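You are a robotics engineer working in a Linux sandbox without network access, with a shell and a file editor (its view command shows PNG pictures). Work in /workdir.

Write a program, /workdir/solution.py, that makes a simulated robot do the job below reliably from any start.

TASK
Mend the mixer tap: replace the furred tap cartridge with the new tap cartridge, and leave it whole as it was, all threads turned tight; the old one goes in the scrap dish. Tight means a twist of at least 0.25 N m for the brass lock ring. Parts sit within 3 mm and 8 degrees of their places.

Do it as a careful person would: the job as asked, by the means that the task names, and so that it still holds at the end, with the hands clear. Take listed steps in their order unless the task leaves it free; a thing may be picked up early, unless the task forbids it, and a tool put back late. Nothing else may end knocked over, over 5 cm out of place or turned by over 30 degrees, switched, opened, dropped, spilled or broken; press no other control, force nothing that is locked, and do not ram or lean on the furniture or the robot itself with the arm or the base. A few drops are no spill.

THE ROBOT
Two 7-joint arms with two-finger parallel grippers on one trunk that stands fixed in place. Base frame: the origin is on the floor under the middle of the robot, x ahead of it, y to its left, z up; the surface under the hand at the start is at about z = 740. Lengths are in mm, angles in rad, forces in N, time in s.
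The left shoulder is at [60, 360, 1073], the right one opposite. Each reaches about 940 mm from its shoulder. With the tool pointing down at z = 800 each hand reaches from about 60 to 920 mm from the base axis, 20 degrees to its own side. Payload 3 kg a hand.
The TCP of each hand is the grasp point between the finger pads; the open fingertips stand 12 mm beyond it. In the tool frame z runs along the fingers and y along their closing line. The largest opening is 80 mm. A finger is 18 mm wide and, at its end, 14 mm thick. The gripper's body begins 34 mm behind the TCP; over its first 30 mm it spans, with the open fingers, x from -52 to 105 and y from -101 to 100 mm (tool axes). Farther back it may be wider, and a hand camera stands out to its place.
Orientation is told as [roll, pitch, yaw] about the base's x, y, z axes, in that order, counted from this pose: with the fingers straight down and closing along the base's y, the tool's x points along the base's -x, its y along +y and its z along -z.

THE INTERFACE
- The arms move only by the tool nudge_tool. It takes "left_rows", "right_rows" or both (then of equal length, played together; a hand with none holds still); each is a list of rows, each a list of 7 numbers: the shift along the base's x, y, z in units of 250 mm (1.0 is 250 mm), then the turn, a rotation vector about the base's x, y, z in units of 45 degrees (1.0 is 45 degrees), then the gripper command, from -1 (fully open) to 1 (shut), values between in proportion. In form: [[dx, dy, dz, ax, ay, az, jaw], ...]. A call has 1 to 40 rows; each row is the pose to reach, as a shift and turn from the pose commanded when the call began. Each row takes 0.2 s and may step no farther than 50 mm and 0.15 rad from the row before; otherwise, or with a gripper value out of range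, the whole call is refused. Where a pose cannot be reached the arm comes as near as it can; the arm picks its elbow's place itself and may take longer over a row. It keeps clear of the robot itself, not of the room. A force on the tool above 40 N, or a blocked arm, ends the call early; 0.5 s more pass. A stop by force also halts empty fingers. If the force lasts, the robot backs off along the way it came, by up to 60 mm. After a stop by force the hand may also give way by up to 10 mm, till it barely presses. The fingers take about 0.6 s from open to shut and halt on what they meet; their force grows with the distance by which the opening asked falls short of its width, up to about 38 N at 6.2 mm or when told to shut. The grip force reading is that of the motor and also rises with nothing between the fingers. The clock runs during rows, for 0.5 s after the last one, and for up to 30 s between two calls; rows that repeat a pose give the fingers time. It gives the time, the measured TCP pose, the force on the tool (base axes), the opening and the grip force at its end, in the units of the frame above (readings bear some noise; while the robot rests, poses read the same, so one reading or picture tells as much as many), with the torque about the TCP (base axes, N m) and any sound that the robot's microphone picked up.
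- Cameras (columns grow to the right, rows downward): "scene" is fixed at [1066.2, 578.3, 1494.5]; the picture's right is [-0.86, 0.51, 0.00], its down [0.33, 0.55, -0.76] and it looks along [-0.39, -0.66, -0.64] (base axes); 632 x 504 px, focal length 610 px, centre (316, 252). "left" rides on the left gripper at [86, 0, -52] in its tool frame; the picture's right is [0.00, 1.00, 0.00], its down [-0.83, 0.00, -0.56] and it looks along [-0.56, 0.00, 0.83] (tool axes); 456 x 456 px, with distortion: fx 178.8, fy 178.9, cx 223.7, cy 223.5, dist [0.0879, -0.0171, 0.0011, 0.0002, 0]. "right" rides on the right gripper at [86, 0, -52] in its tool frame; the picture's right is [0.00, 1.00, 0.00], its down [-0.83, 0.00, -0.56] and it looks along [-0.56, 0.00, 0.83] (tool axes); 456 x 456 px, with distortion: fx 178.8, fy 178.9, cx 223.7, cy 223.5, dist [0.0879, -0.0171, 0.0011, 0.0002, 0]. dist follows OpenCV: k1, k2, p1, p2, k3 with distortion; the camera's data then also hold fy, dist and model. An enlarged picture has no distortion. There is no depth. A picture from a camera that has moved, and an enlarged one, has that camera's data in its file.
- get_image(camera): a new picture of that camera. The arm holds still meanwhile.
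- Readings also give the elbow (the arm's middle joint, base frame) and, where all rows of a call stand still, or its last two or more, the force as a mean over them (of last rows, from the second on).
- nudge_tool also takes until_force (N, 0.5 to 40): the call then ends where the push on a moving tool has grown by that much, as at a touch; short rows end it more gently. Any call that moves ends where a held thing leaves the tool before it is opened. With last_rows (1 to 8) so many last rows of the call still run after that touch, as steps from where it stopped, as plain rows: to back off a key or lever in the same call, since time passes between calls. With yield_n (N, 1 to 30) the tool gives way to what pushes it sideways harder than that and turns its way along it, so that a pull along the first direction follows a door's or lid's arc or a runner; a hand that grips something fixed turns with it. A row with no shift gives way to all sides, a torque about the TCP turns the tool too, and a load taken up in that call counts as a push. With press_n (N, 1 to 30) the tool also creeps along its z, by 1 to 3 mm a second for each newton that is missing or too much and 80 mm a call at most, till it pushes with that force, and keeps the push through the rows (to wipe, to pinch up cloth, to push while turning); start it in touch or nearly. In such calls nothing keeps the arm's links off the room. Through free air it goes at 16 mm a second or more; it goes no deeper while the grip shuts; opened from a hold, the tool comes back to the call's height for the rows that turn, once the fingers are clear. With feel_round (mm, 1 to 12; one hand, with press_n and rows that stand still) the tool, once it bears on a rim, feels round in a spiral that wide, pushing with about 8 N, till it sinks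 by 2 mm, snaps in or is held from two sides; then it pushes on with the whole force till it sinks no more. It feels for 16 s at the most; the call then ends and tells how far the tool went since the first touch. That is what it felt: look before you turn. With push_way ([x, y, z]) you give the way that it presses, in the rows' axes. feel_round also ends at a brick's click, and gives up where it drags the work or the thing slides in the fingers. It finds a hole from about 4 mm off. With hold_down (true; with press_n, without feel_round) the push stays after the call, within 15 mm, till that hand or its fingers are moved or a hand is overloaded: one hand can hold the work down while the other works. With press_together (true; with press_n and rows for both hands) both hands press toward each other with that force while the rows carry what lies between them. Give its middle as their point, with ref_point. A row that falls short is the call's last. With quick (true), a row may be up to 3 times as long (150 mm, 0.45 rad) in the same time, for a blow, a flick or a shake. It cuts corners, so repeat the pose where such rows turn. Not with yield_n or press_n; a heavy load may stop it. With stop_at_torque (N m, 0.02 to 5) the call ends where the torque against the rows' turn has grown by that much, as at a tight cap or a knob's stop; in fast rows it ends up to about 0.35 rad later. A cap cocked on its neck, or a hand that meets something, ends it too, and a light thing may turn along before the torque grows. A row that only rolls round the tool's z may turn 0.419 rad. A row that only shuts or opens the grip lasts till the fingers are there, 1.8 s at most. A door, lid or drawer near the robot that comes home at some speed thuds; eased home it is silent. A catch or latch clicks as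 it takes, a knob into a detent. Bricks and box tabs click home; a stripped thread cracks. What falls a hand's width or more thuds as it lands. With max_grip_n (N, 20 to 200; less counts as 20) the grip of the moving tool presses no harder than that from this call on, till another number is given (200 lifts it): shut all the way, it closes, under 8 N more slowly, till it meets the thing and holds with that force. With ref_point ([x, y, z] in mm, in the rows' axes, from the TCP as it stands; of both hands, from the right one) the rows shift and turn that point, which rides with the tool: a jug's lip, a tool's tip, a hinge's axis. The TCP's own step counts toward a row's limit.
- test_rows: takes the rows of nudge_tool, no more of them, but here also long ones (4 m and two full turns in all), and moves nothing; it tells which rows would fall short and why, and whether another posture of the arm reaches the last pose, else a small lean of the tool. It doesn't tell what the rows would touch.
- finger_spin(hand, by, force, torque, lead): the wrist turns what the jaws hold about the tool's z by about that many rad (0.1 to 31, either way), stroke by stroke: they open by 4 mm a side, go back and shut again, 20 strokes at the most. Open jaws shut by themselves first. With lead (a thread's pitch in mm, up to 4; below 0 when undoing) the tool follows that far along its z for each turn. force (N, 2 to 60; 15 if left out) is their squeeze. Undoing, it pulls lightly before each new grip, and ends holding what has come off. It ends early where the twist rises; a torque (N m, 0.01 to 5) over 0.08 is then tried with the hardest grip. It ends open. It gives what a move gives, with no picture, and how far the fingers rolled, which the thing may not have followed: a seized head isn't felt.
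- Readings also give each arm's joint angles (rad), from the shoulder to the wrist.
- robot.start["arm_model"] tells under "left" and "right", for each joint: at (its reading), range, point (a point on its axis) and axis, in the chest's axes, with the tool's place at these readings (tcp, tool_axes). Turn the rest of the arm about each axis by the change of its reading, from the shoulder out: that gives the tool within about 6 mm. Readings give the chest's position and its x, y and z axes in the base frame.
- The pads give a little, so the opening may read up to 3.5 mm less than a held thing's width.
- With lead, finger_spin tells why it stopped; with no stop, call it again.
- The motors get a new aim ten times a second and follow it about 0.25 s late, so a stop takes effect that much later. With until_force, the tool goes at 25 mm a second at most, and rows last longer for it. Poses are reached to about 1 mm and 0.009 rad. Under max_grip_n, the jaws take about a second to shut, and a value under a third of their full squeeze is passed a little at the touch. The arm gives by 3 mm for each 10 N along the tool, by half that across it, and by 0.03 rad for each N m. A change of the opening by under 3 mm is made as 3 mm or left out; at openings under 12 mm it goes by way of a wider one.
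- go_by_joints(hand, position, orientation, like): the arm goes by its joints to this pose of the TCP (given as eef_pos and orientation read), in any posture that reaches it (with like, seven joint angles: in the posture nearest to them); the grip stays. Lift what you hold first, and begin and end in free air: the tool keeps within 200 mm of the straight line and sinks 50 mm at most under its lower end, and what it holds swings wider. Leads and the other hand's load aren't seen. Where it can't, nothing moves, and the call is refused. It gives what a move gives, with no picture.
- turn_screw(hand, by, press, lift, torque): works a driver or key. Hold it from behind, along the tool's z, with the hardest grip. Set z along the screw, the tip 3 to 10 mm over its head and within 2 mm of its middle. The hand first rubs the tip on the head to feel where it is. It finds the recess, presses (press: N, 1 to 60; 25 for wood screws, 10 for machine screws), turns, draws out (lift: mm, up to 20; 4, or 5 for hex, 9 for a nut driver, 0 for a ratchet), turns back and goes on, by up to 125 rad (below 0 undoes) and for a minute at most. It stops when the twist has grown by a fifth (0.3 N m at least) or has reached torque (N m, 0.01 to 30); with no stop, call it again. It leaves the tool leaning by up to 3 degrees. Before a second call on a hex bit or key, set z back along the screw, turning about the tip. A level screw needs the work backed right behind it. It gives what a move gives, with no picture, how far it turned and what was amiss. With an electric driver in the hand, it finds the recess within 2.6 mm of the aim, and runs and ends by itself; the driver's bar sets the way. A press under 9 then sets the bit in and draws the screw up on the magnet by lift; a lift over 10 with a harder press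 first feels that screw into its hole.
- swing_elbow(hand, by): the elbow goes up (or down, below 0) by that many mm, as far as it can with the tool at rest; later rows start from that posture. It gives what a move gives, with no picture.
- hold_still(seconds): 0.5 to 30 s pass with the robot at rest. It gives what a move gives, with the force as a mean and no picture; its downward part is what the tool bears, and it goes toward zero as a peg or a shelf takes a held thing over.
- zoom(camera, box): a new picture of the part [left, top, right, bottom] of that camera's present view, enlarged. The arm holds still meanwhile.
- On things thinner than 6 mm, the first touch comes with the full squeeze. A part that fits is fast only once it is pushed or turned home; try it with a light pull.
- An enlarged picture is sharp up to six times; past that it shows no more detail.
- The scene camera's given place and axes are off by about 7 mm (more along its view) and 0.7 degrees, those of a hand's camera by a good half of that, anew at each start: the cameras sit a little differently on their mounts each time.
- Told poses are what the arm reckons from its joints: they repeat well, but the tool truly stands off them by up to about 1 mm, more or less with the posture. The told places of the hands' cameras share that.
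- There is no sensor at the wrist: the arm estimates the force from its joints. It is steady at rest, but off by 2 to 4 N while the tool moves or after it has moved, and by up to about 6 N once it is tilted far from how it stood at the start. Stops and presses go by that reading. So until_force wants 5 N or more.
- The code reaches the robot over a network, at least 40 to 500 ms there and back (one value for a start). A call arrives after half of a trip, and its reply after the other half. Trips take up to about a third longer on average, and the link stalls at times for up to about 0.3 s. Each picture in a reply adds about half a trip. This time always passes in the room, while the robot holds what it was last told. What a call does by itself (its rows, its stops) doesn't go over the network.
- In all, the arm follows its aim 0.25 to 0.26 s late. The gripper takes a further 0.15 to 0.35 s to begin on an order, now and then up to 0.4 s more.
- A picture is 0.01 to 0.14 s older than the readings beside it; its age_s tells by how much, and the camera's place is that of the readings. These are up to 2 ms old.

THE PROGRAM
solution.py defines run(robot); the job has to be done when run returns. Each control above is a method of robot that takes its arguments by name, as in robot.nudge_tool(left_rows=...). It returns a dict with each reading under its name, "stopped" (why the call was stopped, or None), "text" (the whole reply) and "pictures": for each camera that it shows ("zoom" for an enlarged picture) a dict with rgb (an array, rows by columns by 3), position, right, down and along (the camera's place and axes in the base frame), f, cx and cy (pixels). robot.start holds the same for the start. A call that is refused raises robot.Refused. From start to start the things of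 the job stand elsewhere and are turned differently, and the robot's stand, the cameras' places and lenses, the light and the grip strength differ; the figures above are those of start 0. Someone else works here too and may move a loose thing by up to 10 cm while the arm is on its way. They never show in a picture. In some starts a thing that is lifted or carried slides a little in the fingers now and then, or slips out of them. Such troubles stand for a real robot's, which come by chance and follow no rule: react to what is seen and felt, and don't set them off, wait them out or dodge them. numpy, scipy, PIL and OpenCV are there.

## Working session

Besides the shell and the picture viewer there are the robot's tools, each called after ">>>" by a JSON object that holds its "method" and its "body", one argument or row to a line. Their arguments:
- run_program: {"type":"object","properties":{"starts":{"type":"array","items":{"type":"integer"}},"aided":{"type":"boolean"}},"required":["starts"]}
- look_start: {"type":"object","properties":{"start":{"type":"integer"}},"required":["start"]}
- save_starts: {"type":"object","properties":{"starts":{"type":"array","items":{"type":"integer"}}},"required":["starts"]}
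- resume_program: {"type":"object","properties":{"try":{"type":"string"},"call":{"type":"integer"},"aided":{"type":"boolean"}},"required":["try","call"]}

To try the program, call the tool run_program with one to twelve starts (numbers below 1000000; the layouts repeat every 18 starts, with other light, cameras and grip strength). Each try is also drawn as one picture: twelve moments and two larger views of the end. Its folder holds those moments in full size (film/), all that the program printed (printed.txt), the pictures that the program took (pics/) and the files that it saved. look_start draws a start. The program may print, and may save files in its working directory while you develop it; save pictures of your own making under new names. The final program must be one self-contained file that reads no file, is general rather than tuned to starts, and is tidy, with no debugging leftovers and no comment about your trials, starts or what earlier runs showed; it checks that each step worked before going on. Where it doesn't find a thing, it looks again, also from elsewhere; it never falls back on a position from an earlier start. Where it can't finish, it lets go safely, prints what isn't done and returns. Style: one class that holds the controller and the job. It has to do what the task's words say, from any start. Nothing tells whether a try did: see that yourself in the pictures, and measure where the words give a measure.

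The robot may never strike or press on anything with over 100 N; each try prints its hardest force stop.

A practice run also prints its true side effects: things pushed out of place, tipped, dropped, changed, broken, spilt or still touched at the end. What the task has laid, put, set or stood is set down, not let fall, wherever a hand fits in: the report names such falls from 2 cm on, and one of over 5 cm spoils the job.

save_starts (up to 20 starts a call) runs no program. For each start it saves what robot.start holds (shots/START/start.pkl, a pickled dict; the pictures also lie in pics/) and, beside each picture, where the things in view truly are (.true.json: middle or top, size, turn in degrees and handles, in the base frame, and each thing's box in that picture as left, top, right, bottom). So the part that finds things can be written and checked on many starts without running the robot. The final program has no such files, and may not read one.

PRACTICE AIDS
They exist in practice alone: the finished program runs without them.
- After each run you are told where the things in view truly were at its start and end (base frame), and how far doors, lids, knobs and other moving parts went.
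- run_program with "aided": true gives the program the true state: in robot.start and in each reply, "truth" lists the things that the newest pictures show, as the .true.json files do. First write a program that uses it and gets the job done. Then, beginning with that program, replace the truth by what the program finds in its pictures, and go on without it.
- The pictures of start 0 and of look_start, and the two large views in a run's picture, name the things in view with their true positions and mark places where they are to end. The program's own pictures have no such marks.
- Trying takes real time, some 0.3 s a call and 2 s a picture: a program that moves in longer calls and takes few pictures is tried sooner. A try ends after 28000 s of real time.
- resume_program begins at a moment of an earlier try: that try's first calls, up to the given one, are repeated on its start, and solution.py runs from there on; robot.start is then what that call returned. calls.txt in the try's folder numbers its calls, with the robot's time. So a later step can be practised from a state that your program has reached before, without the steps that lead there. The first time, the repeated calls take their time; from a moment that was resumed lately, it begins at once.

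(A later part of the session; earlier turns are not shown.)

```bash
cd /workdir && sed -n 1,420p p2.py
```

```text
class TapMender:
    """The controller of both arms and the job that it does."""

    def __init__(self, robot):
        self.robot = robot
        self.now = robot.start
        self.opening = {hand: 80.0 for hand in HANDS}
        self.aim = {hand: (self.tcp(hand), self.turn(hand)) for hand in HANDS}
        self.places = {}
        self.fitted = ["old cartridge", "ring", "dome", "lever"]
        self.held = {hand: None for hand in HANDS}
        self.surveys = {hand: [] for hand in HANDS}
        self.strays = []
        self.shoves = {name: [] for name in PARTS}
        self.lens = {hand: robot.start["pictures"][hand] for hand in HANDS}
        self.mount = {hand: self.mount_of(hand) for hand in HANDS}
        self.mount_error = {hand: np.zeros(6) for hand in HANDS}
        model = robot.start["arm_model"]
        chest = np.array(robot.start["chest position"])
        self.shoulder = {hand: chest + model[hand]["point"][0] for hand in HANDS}
        self.roll_sign = {hand: -np.sign(np.dot(model[hand]["axis"][6], model[hand]["tool_axes"][2]))
                          for hand in HANDS}
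        self.roll_range = {hand: np.sort(self.roll_sign[hand] * np.array(model[hand]["range"][6]))
                           for hand in HANDS}
        joints = np.array(model["left"]["point"])
        self.upper_arm = np.linalg.norm(joints[3] - joints[0])
        self.forearm = np.linalg.norm(joints[4] - joints[3])
        to_tcp = np.array(model["left"]["tcp"]) - joints[4]
        self.wrist_length = np.dot(to_tcp, model["left"]["tool_axes"][2])
        self.wrist_offset = np.sqrt(to_tcp @ to_tcp - self.wrist_length ** 2)

    # ------------------------------------------------------------------ readings

    def tcp(self, hand):
        return np.array(self.now[hand + "_eef_pos"], float)

    def turn(self, hand):
        return Rotation.from_euler("xyz", self.now[hand + "_orientation"])

    def width(self, hand):
        return self.now[hand + "_gripper_width"]

    def bearing(self, hand, point):
        """The direction in which the arm has to stretch toward a point."""
        return heading(point - self.shoulder[hand])

    def yaw(self, hand):
        """The hand's turn about the vertical, counted on through whole turns by the last joint."""
        rough = self.bearing(hand, self.tcp(hand)) + self.roll_sign[hand] * self.now[hand + "_joint angles"][6]
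        return rough + wrap(yaw_of(self.turn(hand)) - rough)

    def mount_of(self, hand):
        """The place and the axes of a hand's camera in the frame of that hand."""
        view = view_of(self.lens[hand])
        back = self.turn(hand).inv().as_matrix()
        return back @ (view.eye - self.tcp(hand)), back @ view.axes

    # ------------------------------------------------------------------ reach and clearance

    def wrist(self, hand, point, back=UP):
        """Where the wrist is with the TCP at a point and the back of the hand pointing a way."""
        out = (point - self.shoulder[hand]) * [1, 1, 0]
        return point + self.wrist_length * back - self.wrist_offset * unit(out - back * (out @ back))

    def slack(self, hand, point, back=UP):
        """How much farther the arm could comfortably stretch."""
        stretch = np.linalg.norm(self.wrist(hand, point, back) - self.shoulder[hand])
        return self.upper_arm + self.forearm - 10.0 - stretch

    def lean(self, hand, point, back=UP):
        """The least outward lean of the fingers with which the hand reaches a point."""
        axis = unit(np.cross(point - self.shoulder[hand], UP))
        for angle in np.arange(0.0, 0.6, 0.01):
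            lean = Rotation.from_rotvec(axis * angle)
            if self.slack(hand, point, lean.apply(back)) >= 0:
                return lean
        raise RuntimeError(f"the {hand} hand cannot reach {np.round(point)}")

    def yaw_range(self, hand, point, margin=0.35):
        return self.bearing(hand, point) + self.roll_range[hand] + [margin, -margin]

    def usable_yaw(self, hand, point, yaw, period=2 * np.pi):
        """The yaw nearest to straight ahead that equals the given one and that the wrist allows, or None."""
        low, high = self.yaw_range(hand, point, 0.2)
        options = [option for option in wrap(yaw, period) + period * np.arange(-2, 3) if low <= option <= high]
        return min(options, key=abs) if options else None

    def forearm_clearance(self, hand, point, back=UP):
        """Distance from the forearm, which bulges toward the robot's middle, to the leaflet's top edge."""
        if "leaflet" not in self.places:
            return np.inf
        shoulder, wrist = self.shoulder[hand], self.wrist(hand, point, back)
        span = min(np.linalg.norm(wrist - shoulder), self.upper_arm + self.forearm - 1.0)
        along = unit(wrist - shoulder)
        ahead = (span ** 2 + self.upper_arm ** 2 - self.forearm ** 2) / (2 * span)
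        elbow = shoulder + along * ahead + unit(UP - along * along[2]) * np.sqrt(self.upper_arm ** 2 - ahead ** 2)
        inward = unit(np.cross(along, UP)) * np.sign(shoulder[1])
        forearm = np.concatenate([np.linspace(elbow, wrist, 20) + inward * bulge for bulge in (0, 45, 90)])
        points = local(forearm, self.places["leaflet"]) - on_leaflet(0, LEAFLET_LENGTH)
        points[:, 1] = np.maximum(np.abs(points[:, 1]) - LEAFLET_HALF, 0)
        return np.linalg.norm(points, axis=1).min()

    def skyline(self, ignore, margin):
        return height_map({name: place for name, place in self.places.items() if name != ignore}, margin)

    def ground(self, point):
        """The height of the surface on which something would rest at a point."""
        for name, (half_x, half_y, height) in (("dish", (47, 47, 4)), ("tap", (60, 70, 30)), ("mat", (140, 230, 12))):
            if name in self.places and np.all(np.abs(local(point, self.places[name])[:2]) < (half_x, half_y)):
                return self.places[name].foot[2] + height
        return TABLE_Z

    def is_level(self, point):
        """Whether there is a flat patch for a part round a point."""
        return len({self.ground(point + corner) for corner in product((-27, 27), (-27, 27), [0])}) == 1

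    def level_spots(self, hand, leeway):
        """The level spots that a hand reaches upright, those near the tap and clear of the leaflet first."""
        spots = []
        for offset in product(range(-90, 181, 12), range(-480, 481, 12), [0]):
            foot = self.places["tap"].foot + offset
            foot[2] = self.ground(foot)
            slack, clearance = self.slack(hand, foot + UP * 13.5), self.forearm_clearance(hand, foot + UP * 13.5)
            if slack > 5 - 2 * leeway and clearance > 55 - leeway and foot[2] <= MAT_Z and self.is_level(foot):
                spots.append((np.linalg.norm(offset) + 12 * max(90 - clearance, 0), foot))
        return [foot for _, foot in sorted(spots, key=lambda spot: spot[0])]

    def free_places(self, hand, name, spots, things):
        """Yields the places among these spots and things where a hand can set a part down and fetch it again."""
        part = PARTS[name]
        near, wide = height_map(things, 8.0), height_map(things, 14.0)
        sole = np.array([point for x0, x1, y0, y1, _, _ in BULK[name]
                         for point in product(np.linspace(x0, x1, 5), (y0, 0, y1), [0])])
        for foot, yaw in product(spots, (0, np.pi / 2, -np.pi / 2)):
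            if (np.all(heights_at(wide, foot + spin(yaw).apply(sole)) <= foot[2] + 1)
                    and self.usable_yaw(hand, foot, yaw) is not None
                    and hand_fits(near, foot + UP * part.hold, spin(yaw), part.opening)):
                yield Place(foot, spin(yaw))

    def leaves_room(self, hand, spots, things):
        """Whether there are free places among these things for the parts that still have to come off the tap."""
        for name in self.fitted[:0:-1] if "old cartridge" in self.fitted else []:
            things = {**things, name: next(self.free_places(hand, name, spots, things), None)}
            if things[name] is None:
                return False
        return True

    def free_place(self, hand, name, shun=None):
        """The best free place for a part; one a little out of easy reach only if there is no other."""
        others = {other: place for other, place in self.places.items() if other != name}
        others.setdefault("old cartridge", Place(others["dish"].foot + UP * 4, spin(0.0)))
        others["working room"] = others["tap"]
        for leeway in (0.0, 10.0):
            spots = [foot for foot in self.level_spots(hand, leeway)
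                     if shun is None or np.linalg.norm(foot - shun) > 170.0]
            if name == "old cartridge":
                spots.sort(key=lambda foot: -self.ease(self.hand_for_dish(), foot))
            for place in self.free_places(hand, name, spots, others):
                if self.leaves_room(hand, spots, {**others, name: place}):
                    return place
        raise RuntimeError(f"there is no free place for the {name}")

    # ------------------------------------------------------------------ moving

    def nudge(self, hand, shift=(0, 0, 0), turn=(0, 0, 0), pace=40.0, swing=0.14, rest=0, **options):
        """Shifts and turns the hand from its commanded pose; returns whether something stopped it."""
        shift, turn = np.asarray(shift, float), np.asarray(turn, float)
        count = int(np.clip(np.ceil(max(np.linalg.norm(shift) / pace, np.linalg.norm(turn) / swing)), 1, 40 - rest))
        step = np.r_[shift / 250.0, turn / (np.pi / 4)] / count
        jaw = 1.0 - self.opening[hand] / 40.0
        rows = [(step * min(row, count)).tolist() + [jaw] for row in range(1, count + rest + 1)]
        self.now = self.robot.nudge_tool(**{hand + "_rows": rows}, **options)
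        stopped = self.now["stopped"] is not None
        point, attitude = self.aim[hand]
        if not stopped:
            self.aim[hand] = (point + shift, Rotation.from_rotvec(turn) * attitude)
        elif "on the row's line" in self.now["text"] and shift.any() and not turn.any():
            self.aim[hand] = (point + unit(shift) * np.dot(self.tcp(hand) - point, unit(shift)), attitude)
        else:
            self.aim[hand] = (self.tcp(hand), self.turn(hand))
        name = self.held[hand]
        if name and ("left the tool" in self.now["text"] or self.width(hand) < 3.0):
            self.held[hand] = None
            raise RuntimeError(f"the {name} slipped out of the fingers")
        return stopped

    def jaws(self, hand, opening):
        self.opening[hand] = opening
        self.nudge(hand)

    def is_at_aim(self, hand):
        """Whether the unloaded hand stands where it was sent; if not, its aim is reckoned anew from the readings."""
        point, attitude = self.aim[hand]
        if np.abs(point - self.tcp(hand)).max() < 1.6 and (attitude * self.turn(hand).inv()).magnitude() < 0.025:
            return True
        self.aim[hand] = (self.tcp(hand), self.turn(hand))
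        return False

    def move(self, hand, point, turn):
        """Goes straight through free air to a pose."""
        for _ in range(3):
            start, attitude = self.aim[hand]
            if self.nudge(hand, point - start, (turn * attitude.inv()).as_rotvec()):
                raise RuntimeError(f"the {hand} hand was stopped: {self.now['stopped']}")
            if self.is_at_aim(hand):
                return
        if np.linalg.norm(point - self.tcp(hand)) > 4.0:
            raise RuntimeError(f"the {hand} hand did not get to {np.round(point)}")

    def rise(self, hand, by, pace=25.0):
        """Goes straight up out of a contact into free air."""
        self.nudge(hand, UP * by, pace=pace)
        self.is_at_aim(hand)

    def go(self, hand, point, yaw, tilt=0.0):
        """As move, with the fingers leaning no more than the tilt asks and the reach needs."""
        here, now = self.tcp(hand), self.yaw(hand)
        if abs(yaw - now) > 2.8:
            self.go(hand, (here + point) / 2, (now + yaw) / 2)
        turn = tilted(yaw, tilt)
        self.move(hand, point, self.lean(hand, point, turn.apply(UP)) * turn)

    def gateway(self, hand, point):
        """The point higher than the leaflet, as near above the given one as an upright hand reaches."""
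        gate = np.r_[point[:2], HIGH_Z]
        angle = self.bearing(hand, point)
        return gate + min(self.slack(hand, gate), 0.0) * np.array([np.cos(angle), np.sin(angle), 0.0])

    def travel(self, hand, point, yaw):
        """Goes up, across over everything on the table, and down to a pose."""
        here = self.tcp(hand)
        if np.linalg.norm(point[:2] - here[:2]) > 25.0 or abs(yaw - self.yaw(hand)) > 0.3:
            was_high, ends_high = here[2] > HIGH_Z - 10, point[2] > HIGH_Z - 10
            if here[2] < CARRY_Z - 15:
                self.go(hand, np.r_[here[:2], CARRY_Z], self.yaw(hand))
            if was_high != ends_high:
                self.go(hand, self.gateway(hand, point if was_high else here), yaw if was_high else self.yaw(hand))
            if point[2] < CARRY_Z - 15:
                self.go(hand, np.r_[point[:2], CARRY_Z], yaw)
        self.go(hand, point, yaw)

    def berth(self, hand):
        """The point, up and back on its own side, where a hand is out of the other's way."""
        return self.shoulder[hand] * [1, 1.3, 0] + [400.0, 0.0, HIGH_Z + 30.0]

    def is_withdrawn(self, hand):
        return np.linalg.norm(self.tcp(hand) - self.berth(hand)) < 20

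    def withdraw(self, hand):
        """Takes a hand to its berth, and untwists the upper arm there if it has wound itself up."""
        if not self.is_withdrawn(hand):
            self.travel(hand, self.berth(hand), 0.0)
        if abs(self.now[hand + "_joint angles"][2]) > 0.5:
            self.now = self.robot.go_by_joints(hand=hand, position=self.now[hand + "_eef_pos"],
                                               orientation=self.now[hand + "_orientation"],
                                               like=self.robot.start[hand + "_joint angles"])
            self.aim[hand] = (self.tcp(hand), self.turn(hand))

    def take_turn(self, hand):
        """Clears the table for one hand."""
        self.withdraw(HANDS[hand == "left"])
        return hand

    def lower(self, hand, height, expected=None):
        """Lowers the hand to a height or to a touch; an early touch is tried again. Returns whether it touched."""
        expected = height if expected is None else expected
        for attempt in range(4):
            before = self.tcp(hand)[2]
            if not self.nudge(hand, UP * (height - self.aim[hand][0][2]), pace=3.0, until_force=6.0):
                return False
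            if self.tcp(hand)[2] < expected + 1.5 or (attempt and before - self.tcp(hand)[2] < 1.5):
                break
        return True

    def roll(self, hand, angle, lead=0.0, swing=0.4, **options):
        """Turns the hand about its own axis, following a thread of the given pitch."""
        axis = self.aim[hand][1].apply(UP)
        return self.nudge(hand, axis * lead * angle / (2 * np.pi), axis * angle, swing=swing, **options)

    # ------------------------------------------------------------------ looking

    def sight(self, hand, point):
        """The pixel at which a hand's camera shows a point, and the pixels per mm there."""
        lens, (eye, axes) = self.lens[hand], self.mount[hand]
        seen = (local(point, Place(self.tcp(hand), self.turn(hand))) - eye) @ axes - self.mount_error[hand][:3]
        depth = max(seen[2], 1.0)
        squared = min(seen[:2] @ seen[:2] / depth ** 2, 3.0)
        scale = lens["f"] * (1 + lens["dist"][0] * squared + lens["dist"][1] * squared ** 2) / depth
        return [lens["cx"], lens["cy"]] + scale * seen[:2], scale

    def is_in_sight(self, hand, point, radius):
        pixel, scale = self.sight(hand, point)
        half = len(self.lens[hand]["rgb"]) / 2
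        return np.abs(pixel - half).max() + 1.5 * radius * scale < half

    def picture(self, hand, point=None, radius=0.0):
        """A picture from a hand's camera, enlarged to a radius round a point if one is given."""
        size = len(self.lens[hand]["rgb"])
        middle, half = np.array([size, size]) // 2, size // 2
        if point is not None:
            pixel, scale = self.sight(hand, point)
            half = int(np.clip(radius * scale, size / 12, half))
            middle = np.clip(pixel, half, size - half).astype(int)
        return self.robot.zoom(camera=hand, box=np.r_[middle - half, middle + half].tolist())["pictures"]["zoom"]

    def look(self, hand, point=None, radius=0.0):
        return view_of(self.picture(hand, point, radius), self.mount_error[hand])

    def rests(self, name, middle):
        """The places that a thing may have if it rests with its middle over a point."""
        looks = LOOKS[name]
        ground = {"mat": TABLE_Z, "tray": TABLE_Z, "tap": MAT_Z}.get(name) or self.ground(middle)
        ground = min(ground, MAT_Z) if name == "dish" else ground
        outline = np.concatenate(edge_runs(SHAPES[name], np.array([500.0, 0.0, 0.0])))
        places = []
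        for tumble in [(0, 0, 0), *looks.tumbles]:
            tilt = Rotation.from_euler("zxy", tumble)
            period = 2 * np.pi if tumble[2] else looks.period
            height = ground - tilt.apply(outline)[:, 2].min() * any(tumble)
            for yaw in np.arange(-period / 2, period / 2 + 1e-6, 10.0 / looks.radius):
                turn = spin(yaw) * tilt
                places.append(Place(np.r_[(middle - turn.apply(looks.middle))[:2], height], turn))
        return places

    def recognise(self, hand, name, middle, reach):
        """Looks closely for a thing within a reach of a point; returns its place or None."""
        looks, model = LOOKS[name], [(SHAPES[name], 0)]
        view = self.look(hand, middle, max(1.2 * looks.radius + reach, 72.0))
        score, place = match(view, model, self.rests(name, middle), reach, name in PARTS or looks.period > 0)
        if name in PARTS and looks.period:
            turned = [Place(place.foot, spin(yaw) * place.turn) for yaw in np.arange(-0.24, 0.25, 0.04)]
            score, place = max((score, place), match(view, model, turned, 1.5), key=lambda fit: fit[0])
        self.note('recognise', hand, name, score, place, view)
        if "cartridge" in name and cartridge_at(view, place) != name:
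            return None
        return place if score > looks.score else None

    def clues(self, name, view, found):
        """Where on the table the patches found in a view may show a thing, as (area in square mm, middle)."""
        clues = []
        for pixel, area in found:
            middle = on_level(view, pixel, MAT_Z + LOOKS[name].middle[2])
            if name in PARTS:
                middle = on_level(view, pixel, self.ground(middle) + 14.0)
            if self.may_lie_at(name, middle):
                clues.append((area * ((middle - view.eye) @ view.axes[:, 2] / view.f) ** 2, middle))
        return clues

    def is_on_table(self, point):
        """Whether a point is on the table round the mat, and not on or under the leaflet."""
        x, y, _ = local(point, self.places["mat"])
        ahead, along, _ = local(point, self.places["leaflet"])
        return abs(x) < 400 and abs(y) < 610 and (ahead > 5 or abs(along) > LEAFLET_HALF + 20)

    def may_lie_at(self, name, point):
        """Whether a thing is worth looking for at a point.

        A part is not where another one stands, nor where pushing has been of no use."""
        if name in PARTS:
            others = [hub(other, place) for other, place in self.places.items() if other in PARTS]
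            return (self.is_on_table(point) and all(np.hypot(*(point - other)[:2]) > 20 for other in others)
                    and sum(np.hypot(*(point - spot)[:2]) < 12 for spot in self.shoves[name]) < 4)
        if name in ("mat", "tray"):
            return np.all(np.abs(point[:2] - [700, 0]) < [350, 750])
        x, y, _ = local(point, self.places["mat"])
        return -190 < x < 400 and abs(y) < 610

    def lookouts(self, hand):
        """Points from which the hand's camera oversees the table."""
        side = np.sign(self.shoulder[hand][1])
        return [np.array([x, side * y, HIGH_Z + 20])
                for x, y in ((560, 0), (560, 220), (690, 130), (520, -170), (690, 330))]

    def part_boxes(self):
        """The corners of the boxes taken up by the parts whose places are known, and by the top of the tap."""
        boxes = [corners(box, place) for name, place in self.places.items() if name in PARTS for box in BULK[name]]
        return boxes + [corners(box, self.places["tap"]) for box in TAP_TOP]

    def survey(self, hand):
        """Keeps pictures of the table, against which a part will show if it gets lost."""
        self.surveys[hand] = []
        side = np.sign(self.shoulder[hand][1])
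        for point in [self.on_axis(HIGH_Z) + [-60.0, side * y, 0.0] for y in (30.0, 240.0)] + [self.berth(hand)]:
            self.travel(hand, point, 0.0)
            self.surveys[hand].append((point, self.look(hand), self.part_boxes()))

    def sightings(self, hand, name):
        """Yields views from one lookout after another, each with the patches in it that may be the thing."""
        colour = LOOKS[name].colour
        for lookout in [None] + self.lookouts(hand) if colour else []:
            if lookout is not None:
                self.travel(hand, lookout, 0.0)
            view = self.look(hand)
            yield view, patches(view, colour)
        for point, before, boxes in self.surveys[hand] if name in PARTS else []:
            self.travel(hand, point, 0.0)
            view = self.look(hand)
            yield view, changes(before, view, boxes + self.part_boxes())

    def find(self, hand, name):
        """Looks for a thing all over the table; notes and returns its place, or None."""
        if name in PARTS:
            self.places.pop(name, None)
        for view, found in self.sightings(hand, name):
            for area, middle in self.clues(name, view, found)[:4]:
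                place = self.recognise(hand, name, middle, 15.0 + 0.3 * LOOKS[name].radius)
                if place is None:
                    self.strays.append((area, middle))
                elif self.may_lie_at(name, hub(name, place)) and (area > PART_AREA or not is_on_edge(name, place)):
                    self.places[name] = place
                    return place
        return None

    def search(self, hand, name):
        """As find, for a thing that has to be there."""
        place = self.find(hand, name)
        if place is None:
            raise RuntimeError(f"the {name} is nowhere to be seen")
```

```bash
cd /workdir && sed -n 420,760p p2.py
```

```text
            raise RuntimeError(f"the {name} is nowhere to be seen")
        return place

    def middle(self, name):
        return self.places[name].foot + self.places[name].turn.apply(LOOKS[name].middle)

    def confirm(self, hand, name, reach=12.0):
        """Looks whether a thing is still in its place, and searches for it if not; returns where it is."""
        before = self.places[name]
        place = self.recognise(hand, name, self.middle(name), reach) or self.search(hand, name)
        if not LOOKS[name].period and is_upright(before) and is_upright(place):
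            place = Place(place.foot, before.turn)
        self.places[name] = place
        return place

    def find_leaflet(self, hand):
        """Fits the leaflet, which stands behind the mat, by its printed frames."""
        mat = self.places["mat"].foot
        guesses = [Place(mat + [-165, y, 0], spin(yaw))
                   for y, yaw in product(range(-150, 151, 30), np.arange(-0.15, 0.16, 0.05))]
        for x in (-160, -110, -60):
            self.travel(hand, mat * [1, 1, 0] + [x, 0, HIGH_Z + 20], 0.0)
            view = self.look(hand)
            score, place = match(view, [(SHAPES["leaflet"], 0)], guesses, 20.0)
            self.note('leaflet', hand, 'leaflet', score, place, view)
            if score > 0.11:
                self.places["leaflet"] = place
                return
        raise RuntimeError("the leaflet cannot be made out")

    def on_axis(self, height):
        return np.r_[self.places["tap"].foot[:2], height]

    def calibrate(self, hand):
        """Works out how a hand's camera truly sits, from views of the lever's dots from two sides and two heights."""
        about = -2.6 * np.sign(self.shoulder[hand][1])
        for _ in range(3):
            self.over_block(hand, DOT_Z + 130, 0.0)
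            top = self.on_axis(DOT_Z)
            lean = self.lean(hand, top + UP * 130)
            pictures = []
            for distance, yaw in ((130, 0.0), (130, about), (42, about), (42, 0.0)):
                if abs(yaw - self.yaw(hand)) > 1:
                    self.roll(hand, yaw - self.yaw(hand))
                else:
                    self.move(hand, top + lean.apply(UP) * distance, lean * spin(yaw))
                pictures.append(self.picture(hand, top, 36.0))
            dots = [lever_dots(view_of(picture), DOT_Z) for picture in pictures]
            if all(pair is not None for pair in dots):
                misfit, error, place = fit_mount(pictures, dots, top)
                self.note('calibrate', hand, 'tap', misfit, place, error)
                if misfit < 3.0:
                    self.mount_error[hand], self.places["tap"] = error, place
                    return
        raise RuntimeError(f"the {hand} camera could not be set by the lever's dots")

    def over_block(self, hand, height, yaw):
        """Goes over the tap, wherever it stands by now, and fixes its place by the block."""
        for _ in range(4):
            before = self.places["tap"]
            self.travel(hand, self.on_axis(height), yaw)
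            view = self.look(hand, before.foot + UP * 30, 120.0)
            score, place = match(view, [(SHAPES["tap"], 0)], [before], 25.0)
            self.note('block', hand, 'tap', score, place, view)
            if score < LOOKS["tap"].score:
                place = self.find(hand, "tap") or before
            turned = wrap(yaw_of(place.turn * before.turn.inv()), np.pi)
            self.places["tap"] = Place(place.foot, spin(turned) * before.turn)
            if np.linalg.norm(self.tcp(hand) - self.on_axis(height)) < 15.0:
                return
        raise RuntimeError("the tap cannot be made out")

    def tap_yaw(self, hand):
        """The yaw with which the hand lines up with the tap, as far as the wrist allows."""
        return np.clip(wrap(yaw_of(self.places["tap"].turn)), *self.yaw_range(hand, self.on_axis(0)))

    def stack(self, names):
        """The model of the tap's top with these parts on it."""
        return [(SHAPES["seat"], 0.0)] + [(SHAPES[name], PARTS[name].seat - MAT_Z) for name in names]

    def over_tap(self, hand, yaw):
        """Goes over the tap and fixes its axis by the rims at its top."""
        self.over_block(hand, CARRY_Z, yaw)
        top = max([875.0] + [PARTS[name].seat + min(PARTS[name].height, 35) for name in self.fitted])
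        view = self.look(hand, self.on_axis(top - 5), 40.0)
        score, place = match(view, self.stack(self.fitted), [self.places["tap"]], 4.0, free_yaw=False)
        self.note('top', hand, 'tap', score, place, view)
        if score > 0.08:
            self.places["tap"] = place

    def topmost(self, hand):
        """How the topmost part is seen from over the tap: how far above its seat, and how far turned."""
        name, tap = self.fitted[-1], self.places["tap"]
        part = PARTS[name]
        view = self.look(hand, self.on_axis(part.seat + min(part.height, 35)), 45.0)
        maps, fits = edge_maps(view, 1.5), []
        for lift in np.arange(-1.5, 22, 1.5):
            model = self.stack(self.fitted[:-1]) + [(SHAPES[name], part.seat - MAT_Z + lift)]
            fits.append((settle(view, maps, model, tap, 1.0, False)[0], lift))
        lift = max(fits)[1]
        turned = 0.0
        if name == "lever":
            foot = self.on_axis(part.seat + lift)
            guesses = [Place(foot, spin(yaw) * tap.turn) for yaw in np.arange(-0.4, 0.41, 0.04)]
            turned = yaw_of(match(view, [(SHAPES[name], 0)], guesses, 1.5)[1].turn * tap.turn.inv())
        self.note('height', hand, name, max(fits)[0], (fits, turned), view)
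        return lift, turned

    def slide_in_hand(self, hand, name, yaw):
        """How far a part, gripped upright with a yaw, has since slid out of the fingers and tilted between them."""
        tcp, turn, hold = self.tcp(hand), self.turn(hand), PARTS[name].hold
        view = self.look(hand, tcp - UP * (15 if "cartridge" in name else 3), 40.0)
        maps, fits = edge_maps(view, 2.0), []
        across = np.arange(-1.5, 1.6, 0.5)
        shifts = np.array(list(product(across, across, np.arange(-14, 4, 0.5))))
        for tilt in np.arange(-0.6, 0.61, 0.05):
            attitude = turn * Rotation.from_euler("y", tilt) * spin(yaw)
            place = Place(tcp - attitude.apply(UP * hold), attitude)
            edges = visible_edges([(SHAPES[name], 0)], view.eye, place, 1.5)
            scores = edge_score(view, maps, place.foot + turn.apply(shifts), *edges) * (1 - 0.4 * abs(tilt))
            fits.append((scores.max(), -shifts[scores.argmax()][2], tilt))
        self.note('hand', hand, name, max(fits)[0], max(fits)[1:], view)
        return max(fits)[1:]

    # ------------------------------------------------------------------ handling

    def has_width(self, hand, widths):
        return min(abs(self.width(hand) - width) for width in widths) < 2.5

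    def grip(self, hand, name, widths=None):
        """Shuts the fingers and checks by their opening that they have the part."""
        self.jaws(hand, 0.0)
        if not self.has_width(hand, widths or [PARTS[name].width]):
            raise RuntimeError(f"the fingers missed the {name}")

    def let_go(self, hand):
        self.held[hand] = None
        self.jaws(hand, min(max(self.width(hand) + 16.0, 40.0), 80.0))

    def close_in(self, hand, name, point, turn, widths=None):
        """Brings the open fingers down round a part and grips it."""
        self.move(hand, point + UP * 22, turn)
        if self.lower(hand, point[2]) and self.tcp(hand)[2] > point[2] + 3:
            raise RuntimeError(f"the fingers met something at the {name}")
        self.grip(hand, name, widths)
        self.held[hand] = name

    def set_down(self, hand, name, place, yaw):
        point = place.foot + UP * PARTS[name].hold
        self.travel(hand, point + UP * 35, yaw)
        if not self.lower(hand, point[2] - 6, point[2]):
            self.lower(hand, place.foot[2] + 10.0)
        self.places[name] = Place(np.r_[self.tcp(hand)[:2], place.foot[2]], place.turn)
        self.let_go(hand)
        self.rise(hand, 60)

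    def park(self, hand, shun=None):
        """Stands the held part on a free place, away from a point to shun, after a look at what may be in the way."""
        name = self.held[hand]
        self.travel(hand, self.on_axis(CARRY_Z), 0.0)
        for other in ("dish", "new cartridge"):
            if other in self.places and self.is_in_sight(hand, self.middle(other), LOOKS[other].radius):
                if not self.recognise(hand, other, self.middle(other), 12.0):
                    self.find(hand, other)
        place = self.free_place(hand, name, shun)
        self.set_down(hand, name, place, self.usable_yaw(hand, place.foot, yaw_of(place.turn)))

    def grips(self, hand, name, place):
        """Where to grip a part that rests at a place, with which yaws (the best first), and its widths there."""
        part, axis = PARTS[name], place.turn.apply(UP)
        own = heading(place.turn.apply([1, 0, 0]))
        spread = [0.0, 0.3, -0.3, 0.6, -0.6] + ([] if name == "lever" else [0.8, -0.8, 1.2, -1.2, np.pi / 2])
        if "cartridge" in name and axis[2] < 0.7:
            yaws = [heading(way) + offset for offset in spread[:3] for way in (axis, -axis)]
            return place.foot + axis * 17 + UP * 1.5, yaws, [24.0, 28.0]
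        own += np.pi / 2 * (name == "lever" and axis[2] < 0)
        own = self.yaw(hand) + wrap(own - self.yaw(hand), LOOKS[name].period or 2 * np.pi)
        yaws = [own + offset + half for offset in spread for half in (0, np.pi)]
        return place.foot + axis * (part.hold if axis[2] > 0 else -1.0), yaws, [part.width]

    def best_grip(self, hand, name):
        """The roomiest grip with which the hand fits round a part on the table, or None."""
        point, yaws, widths = self.grips(hand, name, self.places[name])
        if is_on_edge(name, self.places[name]) or self.ease(hand, point) < -250:
            return None
        yaws = [yaw for yaw in (self.usable_yaw(hand, point, yaw) for yaw in yaws) if yaw is not None]
        wide, narrow = PARTS[name].opening, max(widths) + 9.0
        for margin, opening in ((8.0, wide), (4.0, wide), (4.0, narrow), (0.0, narrow)):
            skyline = self.skyline(name, margin)
            for yaw in yaws:
                if hand_fits(skyline, point, spin(yaw), opening):
                    return Grip(point, yaw, opening, widths)
        return None

    def ease(self, hand, point, back=UP):
        """How well a hand gets to a point: zero if it neither overstretches nor comes near the leaflet, else less."""
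        return 2 * min(self.slack(hand, point, back), 0) + 10 * min(self.forearm_clearance(hand, point, back) - 55, 0)

    def tap_slack(self, hand):
        return min(self.slack(hand, self.on_axis(932.0)), 0.0)

    def hand_for_tap(self):
        """The hand that reaches the tap upright; of two, the one that need not carry things over the dish."""
        dish = self.places["dish"].foot
        return max(HANDS, key=lambda hand: (self.tap_slack(hand), np.linalg.norm(self.shoulder[hand] - dish)))

    def hand_for_dish(self):
        return max(HANDS, key=lambda hand: self.slack(hand, self.places["dish"].foot))

    def hand_for(self, name):
        """The hand that best reaches both a part on the table and the place where it belongs."""
        def merit(hand):
            onward = -60 * (hand != self.hand_for_dish()) if name == "old cartridge" else self.tap_slack(hand)
            return self.best_grip(hand, name) is not None, self.ease(hand, point) + onward, self.slack(hand, point)

        point = self.places[name].foot + UP * PARTS[name].hold
        return max(HANDS, key=merit)

    def tipping_strokes(self, middle, ways):
        """Yields the rising strokes that tip a part over one of these ways, as (merit, start, stroke)."""
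        foot, outward = np.r_[middle[:2], self.ground(middle)], unit(middle - self.on_axis(middle[2]))
        for way, height, aside in product(ways, (8, 15), (0, 6, -6)):
            start, stroke = spin(heading(way)).apply([[-40, aside, height + FINGERTIP], [55, 0, 38]])
            yield 60 * way @ outward - height - 8 * abs(aside), foot + start, stroke

    def level_strokes(self, middle, back, height):
        """Yields the level strokes that bring a part into the open and into reach, as (merit, start, stroke).

        The fingertips start so far back from the part's middle, at a height over the surface that it rests on."""
        near, wide, floor = height_map(self.places, 2.0), height_map(self.places, 36.0), self.ground(middle)
        for angle, length, aside in product(COMPASS, (15, 25, 45, 75, 110, 145), (0, 6, -6, 12, -12)):
            start, front, goal = middle + spin(angle).apply([[x, aside, 0] for x in (-back, 15, length)])
            start[2] = max(floor + height, self.ground(start) + 4) + FINGERTIP
            stroke = spin(angle).apply([length + max(back - 30, 0), 0, 0])
            if (start[2] <= floor + height + FINGERTIP + 12 and self.is_level(goal)
                    and heights_at(wide, goal) <= self.ground(goal) + 1 and self.is_on_table(goal + stroke)
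                    and heights_at(near, np.linspace(front, goal, 12)).max() <= floor + 1):
                yield max(self.ease(hand, goal) for hand in HANDS) - abs(length - 50) - 8 * abs(aside), start, stroke

    def best_push(self, strokes):
        """The best way to make one of these strokes, with a tilted hand if that fits or reaches better, or None."""
        skyline, best = height_map(self.places, 2.0), None
        strokes = sorted(strokes, key=lambda stroke: -stroke[0])
        for tilt, (merit, start, stroke), yaw, hand in product((0.0, 0.45), strokes, COMPASS, HANDS):
            yaw = self.usable_yaw(hand, start, yaw)
            if yaw is None:
                continue
            merit -= 100 * abs(wrap(yaw - heading(stroke), np.pi / 2)) + 10 * abs(yaw) + 300 * tilt
            if best and merit < best.merit:
                continue
            path, turn = np.linspace(start, start + stroke, 12), tilted(yaw, tilt)
            if hand_fits(skyline, path, turn, 0.0):
                ease = min(self.ease(hand, end, turn.apply(UP)) for end in path[[0, -1]])
                if ease > -200 and (best is None or merit + ease > best.merit):
                    best = Push(merit + ease, hand, start, stroke, yaw, tilt)
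        return best

    def next_push(self, name, middle, axis):
        """Another push each time: over the part's axis if it stands like a wheel, else from the side or by its top."""
        count = len(self.shoves[name])
        ways = [] if axis is None else [axis] if name == "lever" else [axis, -axis]
        tipping = self.best_push(self.tipping_strokes(middle, ways))
        if tipping and count % 3 < 2:
            return tipping
        starts = ((48, 4), (48, 21), (-8, 13), (-18, 13))
        pushes = list(filter(None, (self.best_push(self.level_strokes(middle, *start)) for start in starts)))
        return pushes[count % len(pushes)] if pushes else tipping

    def shove(self, name, middle, axis=None):
        """Moves a part that cannot be gripped, or first a cartridge beside it; returns whether there was a way."""
        push = self.next_push(name, middle, axis)
        for other in ("old cartridge", "new cartridge"):
            if other in self.places and np.linalg.norm(self.middle(other) - middle) < 125.0:
                if self.shoves[name] or push is None:
                    hand = self.take_turn(self.hand_for(other))
                    self.pick_up(hand, other)
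                    self.park(hand, shun=middle)
                    return True
        self.shoves[name] += [middle] * (1 if push else 4)
        if push is None:
            return False
        _, hand, start, stroke, yaw, tilt = push
        self.opening[self.take_turn(hand)] = 0.0
        under_wrist = start + tilted(yaw, tilt).apply(UP) * self.wrist_length
        self.travel(hand, np.r_[under_wrist[:2], CARRY_Z], yaw)
        for height in (CARRY_Z - 20, start[2] + 50):
            self.go(hand, np.r_[start[:2], height], yaw, tilt)
        if self.lower(hand, start[2]):
            self.nudge(hand, stroke * [1, 1, 0], pace=4.0, press_n=8.0, push_way=[0, 0, -1])
        else:
            self.nudge(hand, stroke, pace=4.0, until_force=14.0)
        self.rise(hand, CARRY_Z - self.tcp(hand)[2])
        self.let_go(hand)
        return True

    def approach(self, hand, name):
        """Goes over a part on the table till a look from there bears out its place; returns the grip for it."""
        for looks in range(5):
            grip = self.best_grip(hand, name)
            if grip is None:
                raise RuntimeError(f"the {name} cannot be gripped as it lies")
            self.opening[hand] = grip.opening
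            is_close = looks > 0 and np.linalg.norm(grip.point + UP * 58 - self.tcp(hand)) < 8.0
            self.travel(hand, grip.point + UP * 58, grip.yaw)
            if is_close:
                return grip
            self.confirm(hand, name)
        raise RuntimeError(f"the {name} cannot be made out as it lies")

    def pick_up(self, hand, name):
        """Lifts a part off the table and returns its place in the frame of the hand; if that fails, shoves it."""
        try:
            point, yaw, _, widths = self.approach(hand, name)
            self.close_in(hand, name, point, self.lean(hand, point + UP * 22) * spin(yaw), widths)
        except RuntimeError:
            if name in self.places:
                place = self.places.pop(name)
                self.regroup()
                self.shove(name, hub(name, place), place.turn.apply(UP) if is_on_edge(name, place) else None)
            raise
        place, frame = self.places.pop(name), Place(self.tcp(hand), self.turn(hand))
        self.shoves[name] = []
        self.rise(hand, 40, pace=15.0)
        return Place(local(place.foot, frame), frame.turn.inv() * place.turn)

    def hand_over(self, giver, name, grip):
        """Shows the top of a part that was not upright to the other hand, which takes it upright; returns that hand."""
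        part, taker = PARTS[name], HANDS[giver == "left"]
        side, axis = np.sign(self.shoulder[taker][1]), grip.turn.apply(UP)
        way = np.array([0.0, side, 0.0])
        shown = Rotation.from_rotvec(unit(np.cross(axis, way) + UP * 1e-6) * np.arccos(np.clip(axis @ way, -1, 1)))
        upright = spin(-side * np.pi / 2)
        level = Rotation.from_euler("x", -side * np.pi / 2) * upright
        self.travel(giver, MEETING_POINT - way * 100, yaw_of(shown))
        self.move(giver, MEETING_POINT, shown)
        point = self.tcp(giver) + self.turn(giver).apply(grip.foot + axis * part.hold)
        self.opening[taker] = part.opening
        self.travel(taker, point + way * 250, yaw_of(upright))
        self.move(taker, point + way * 70, level)
        self.nudge(taker, way * -70, pace=5.0)
        self.grip(taker, name)
```

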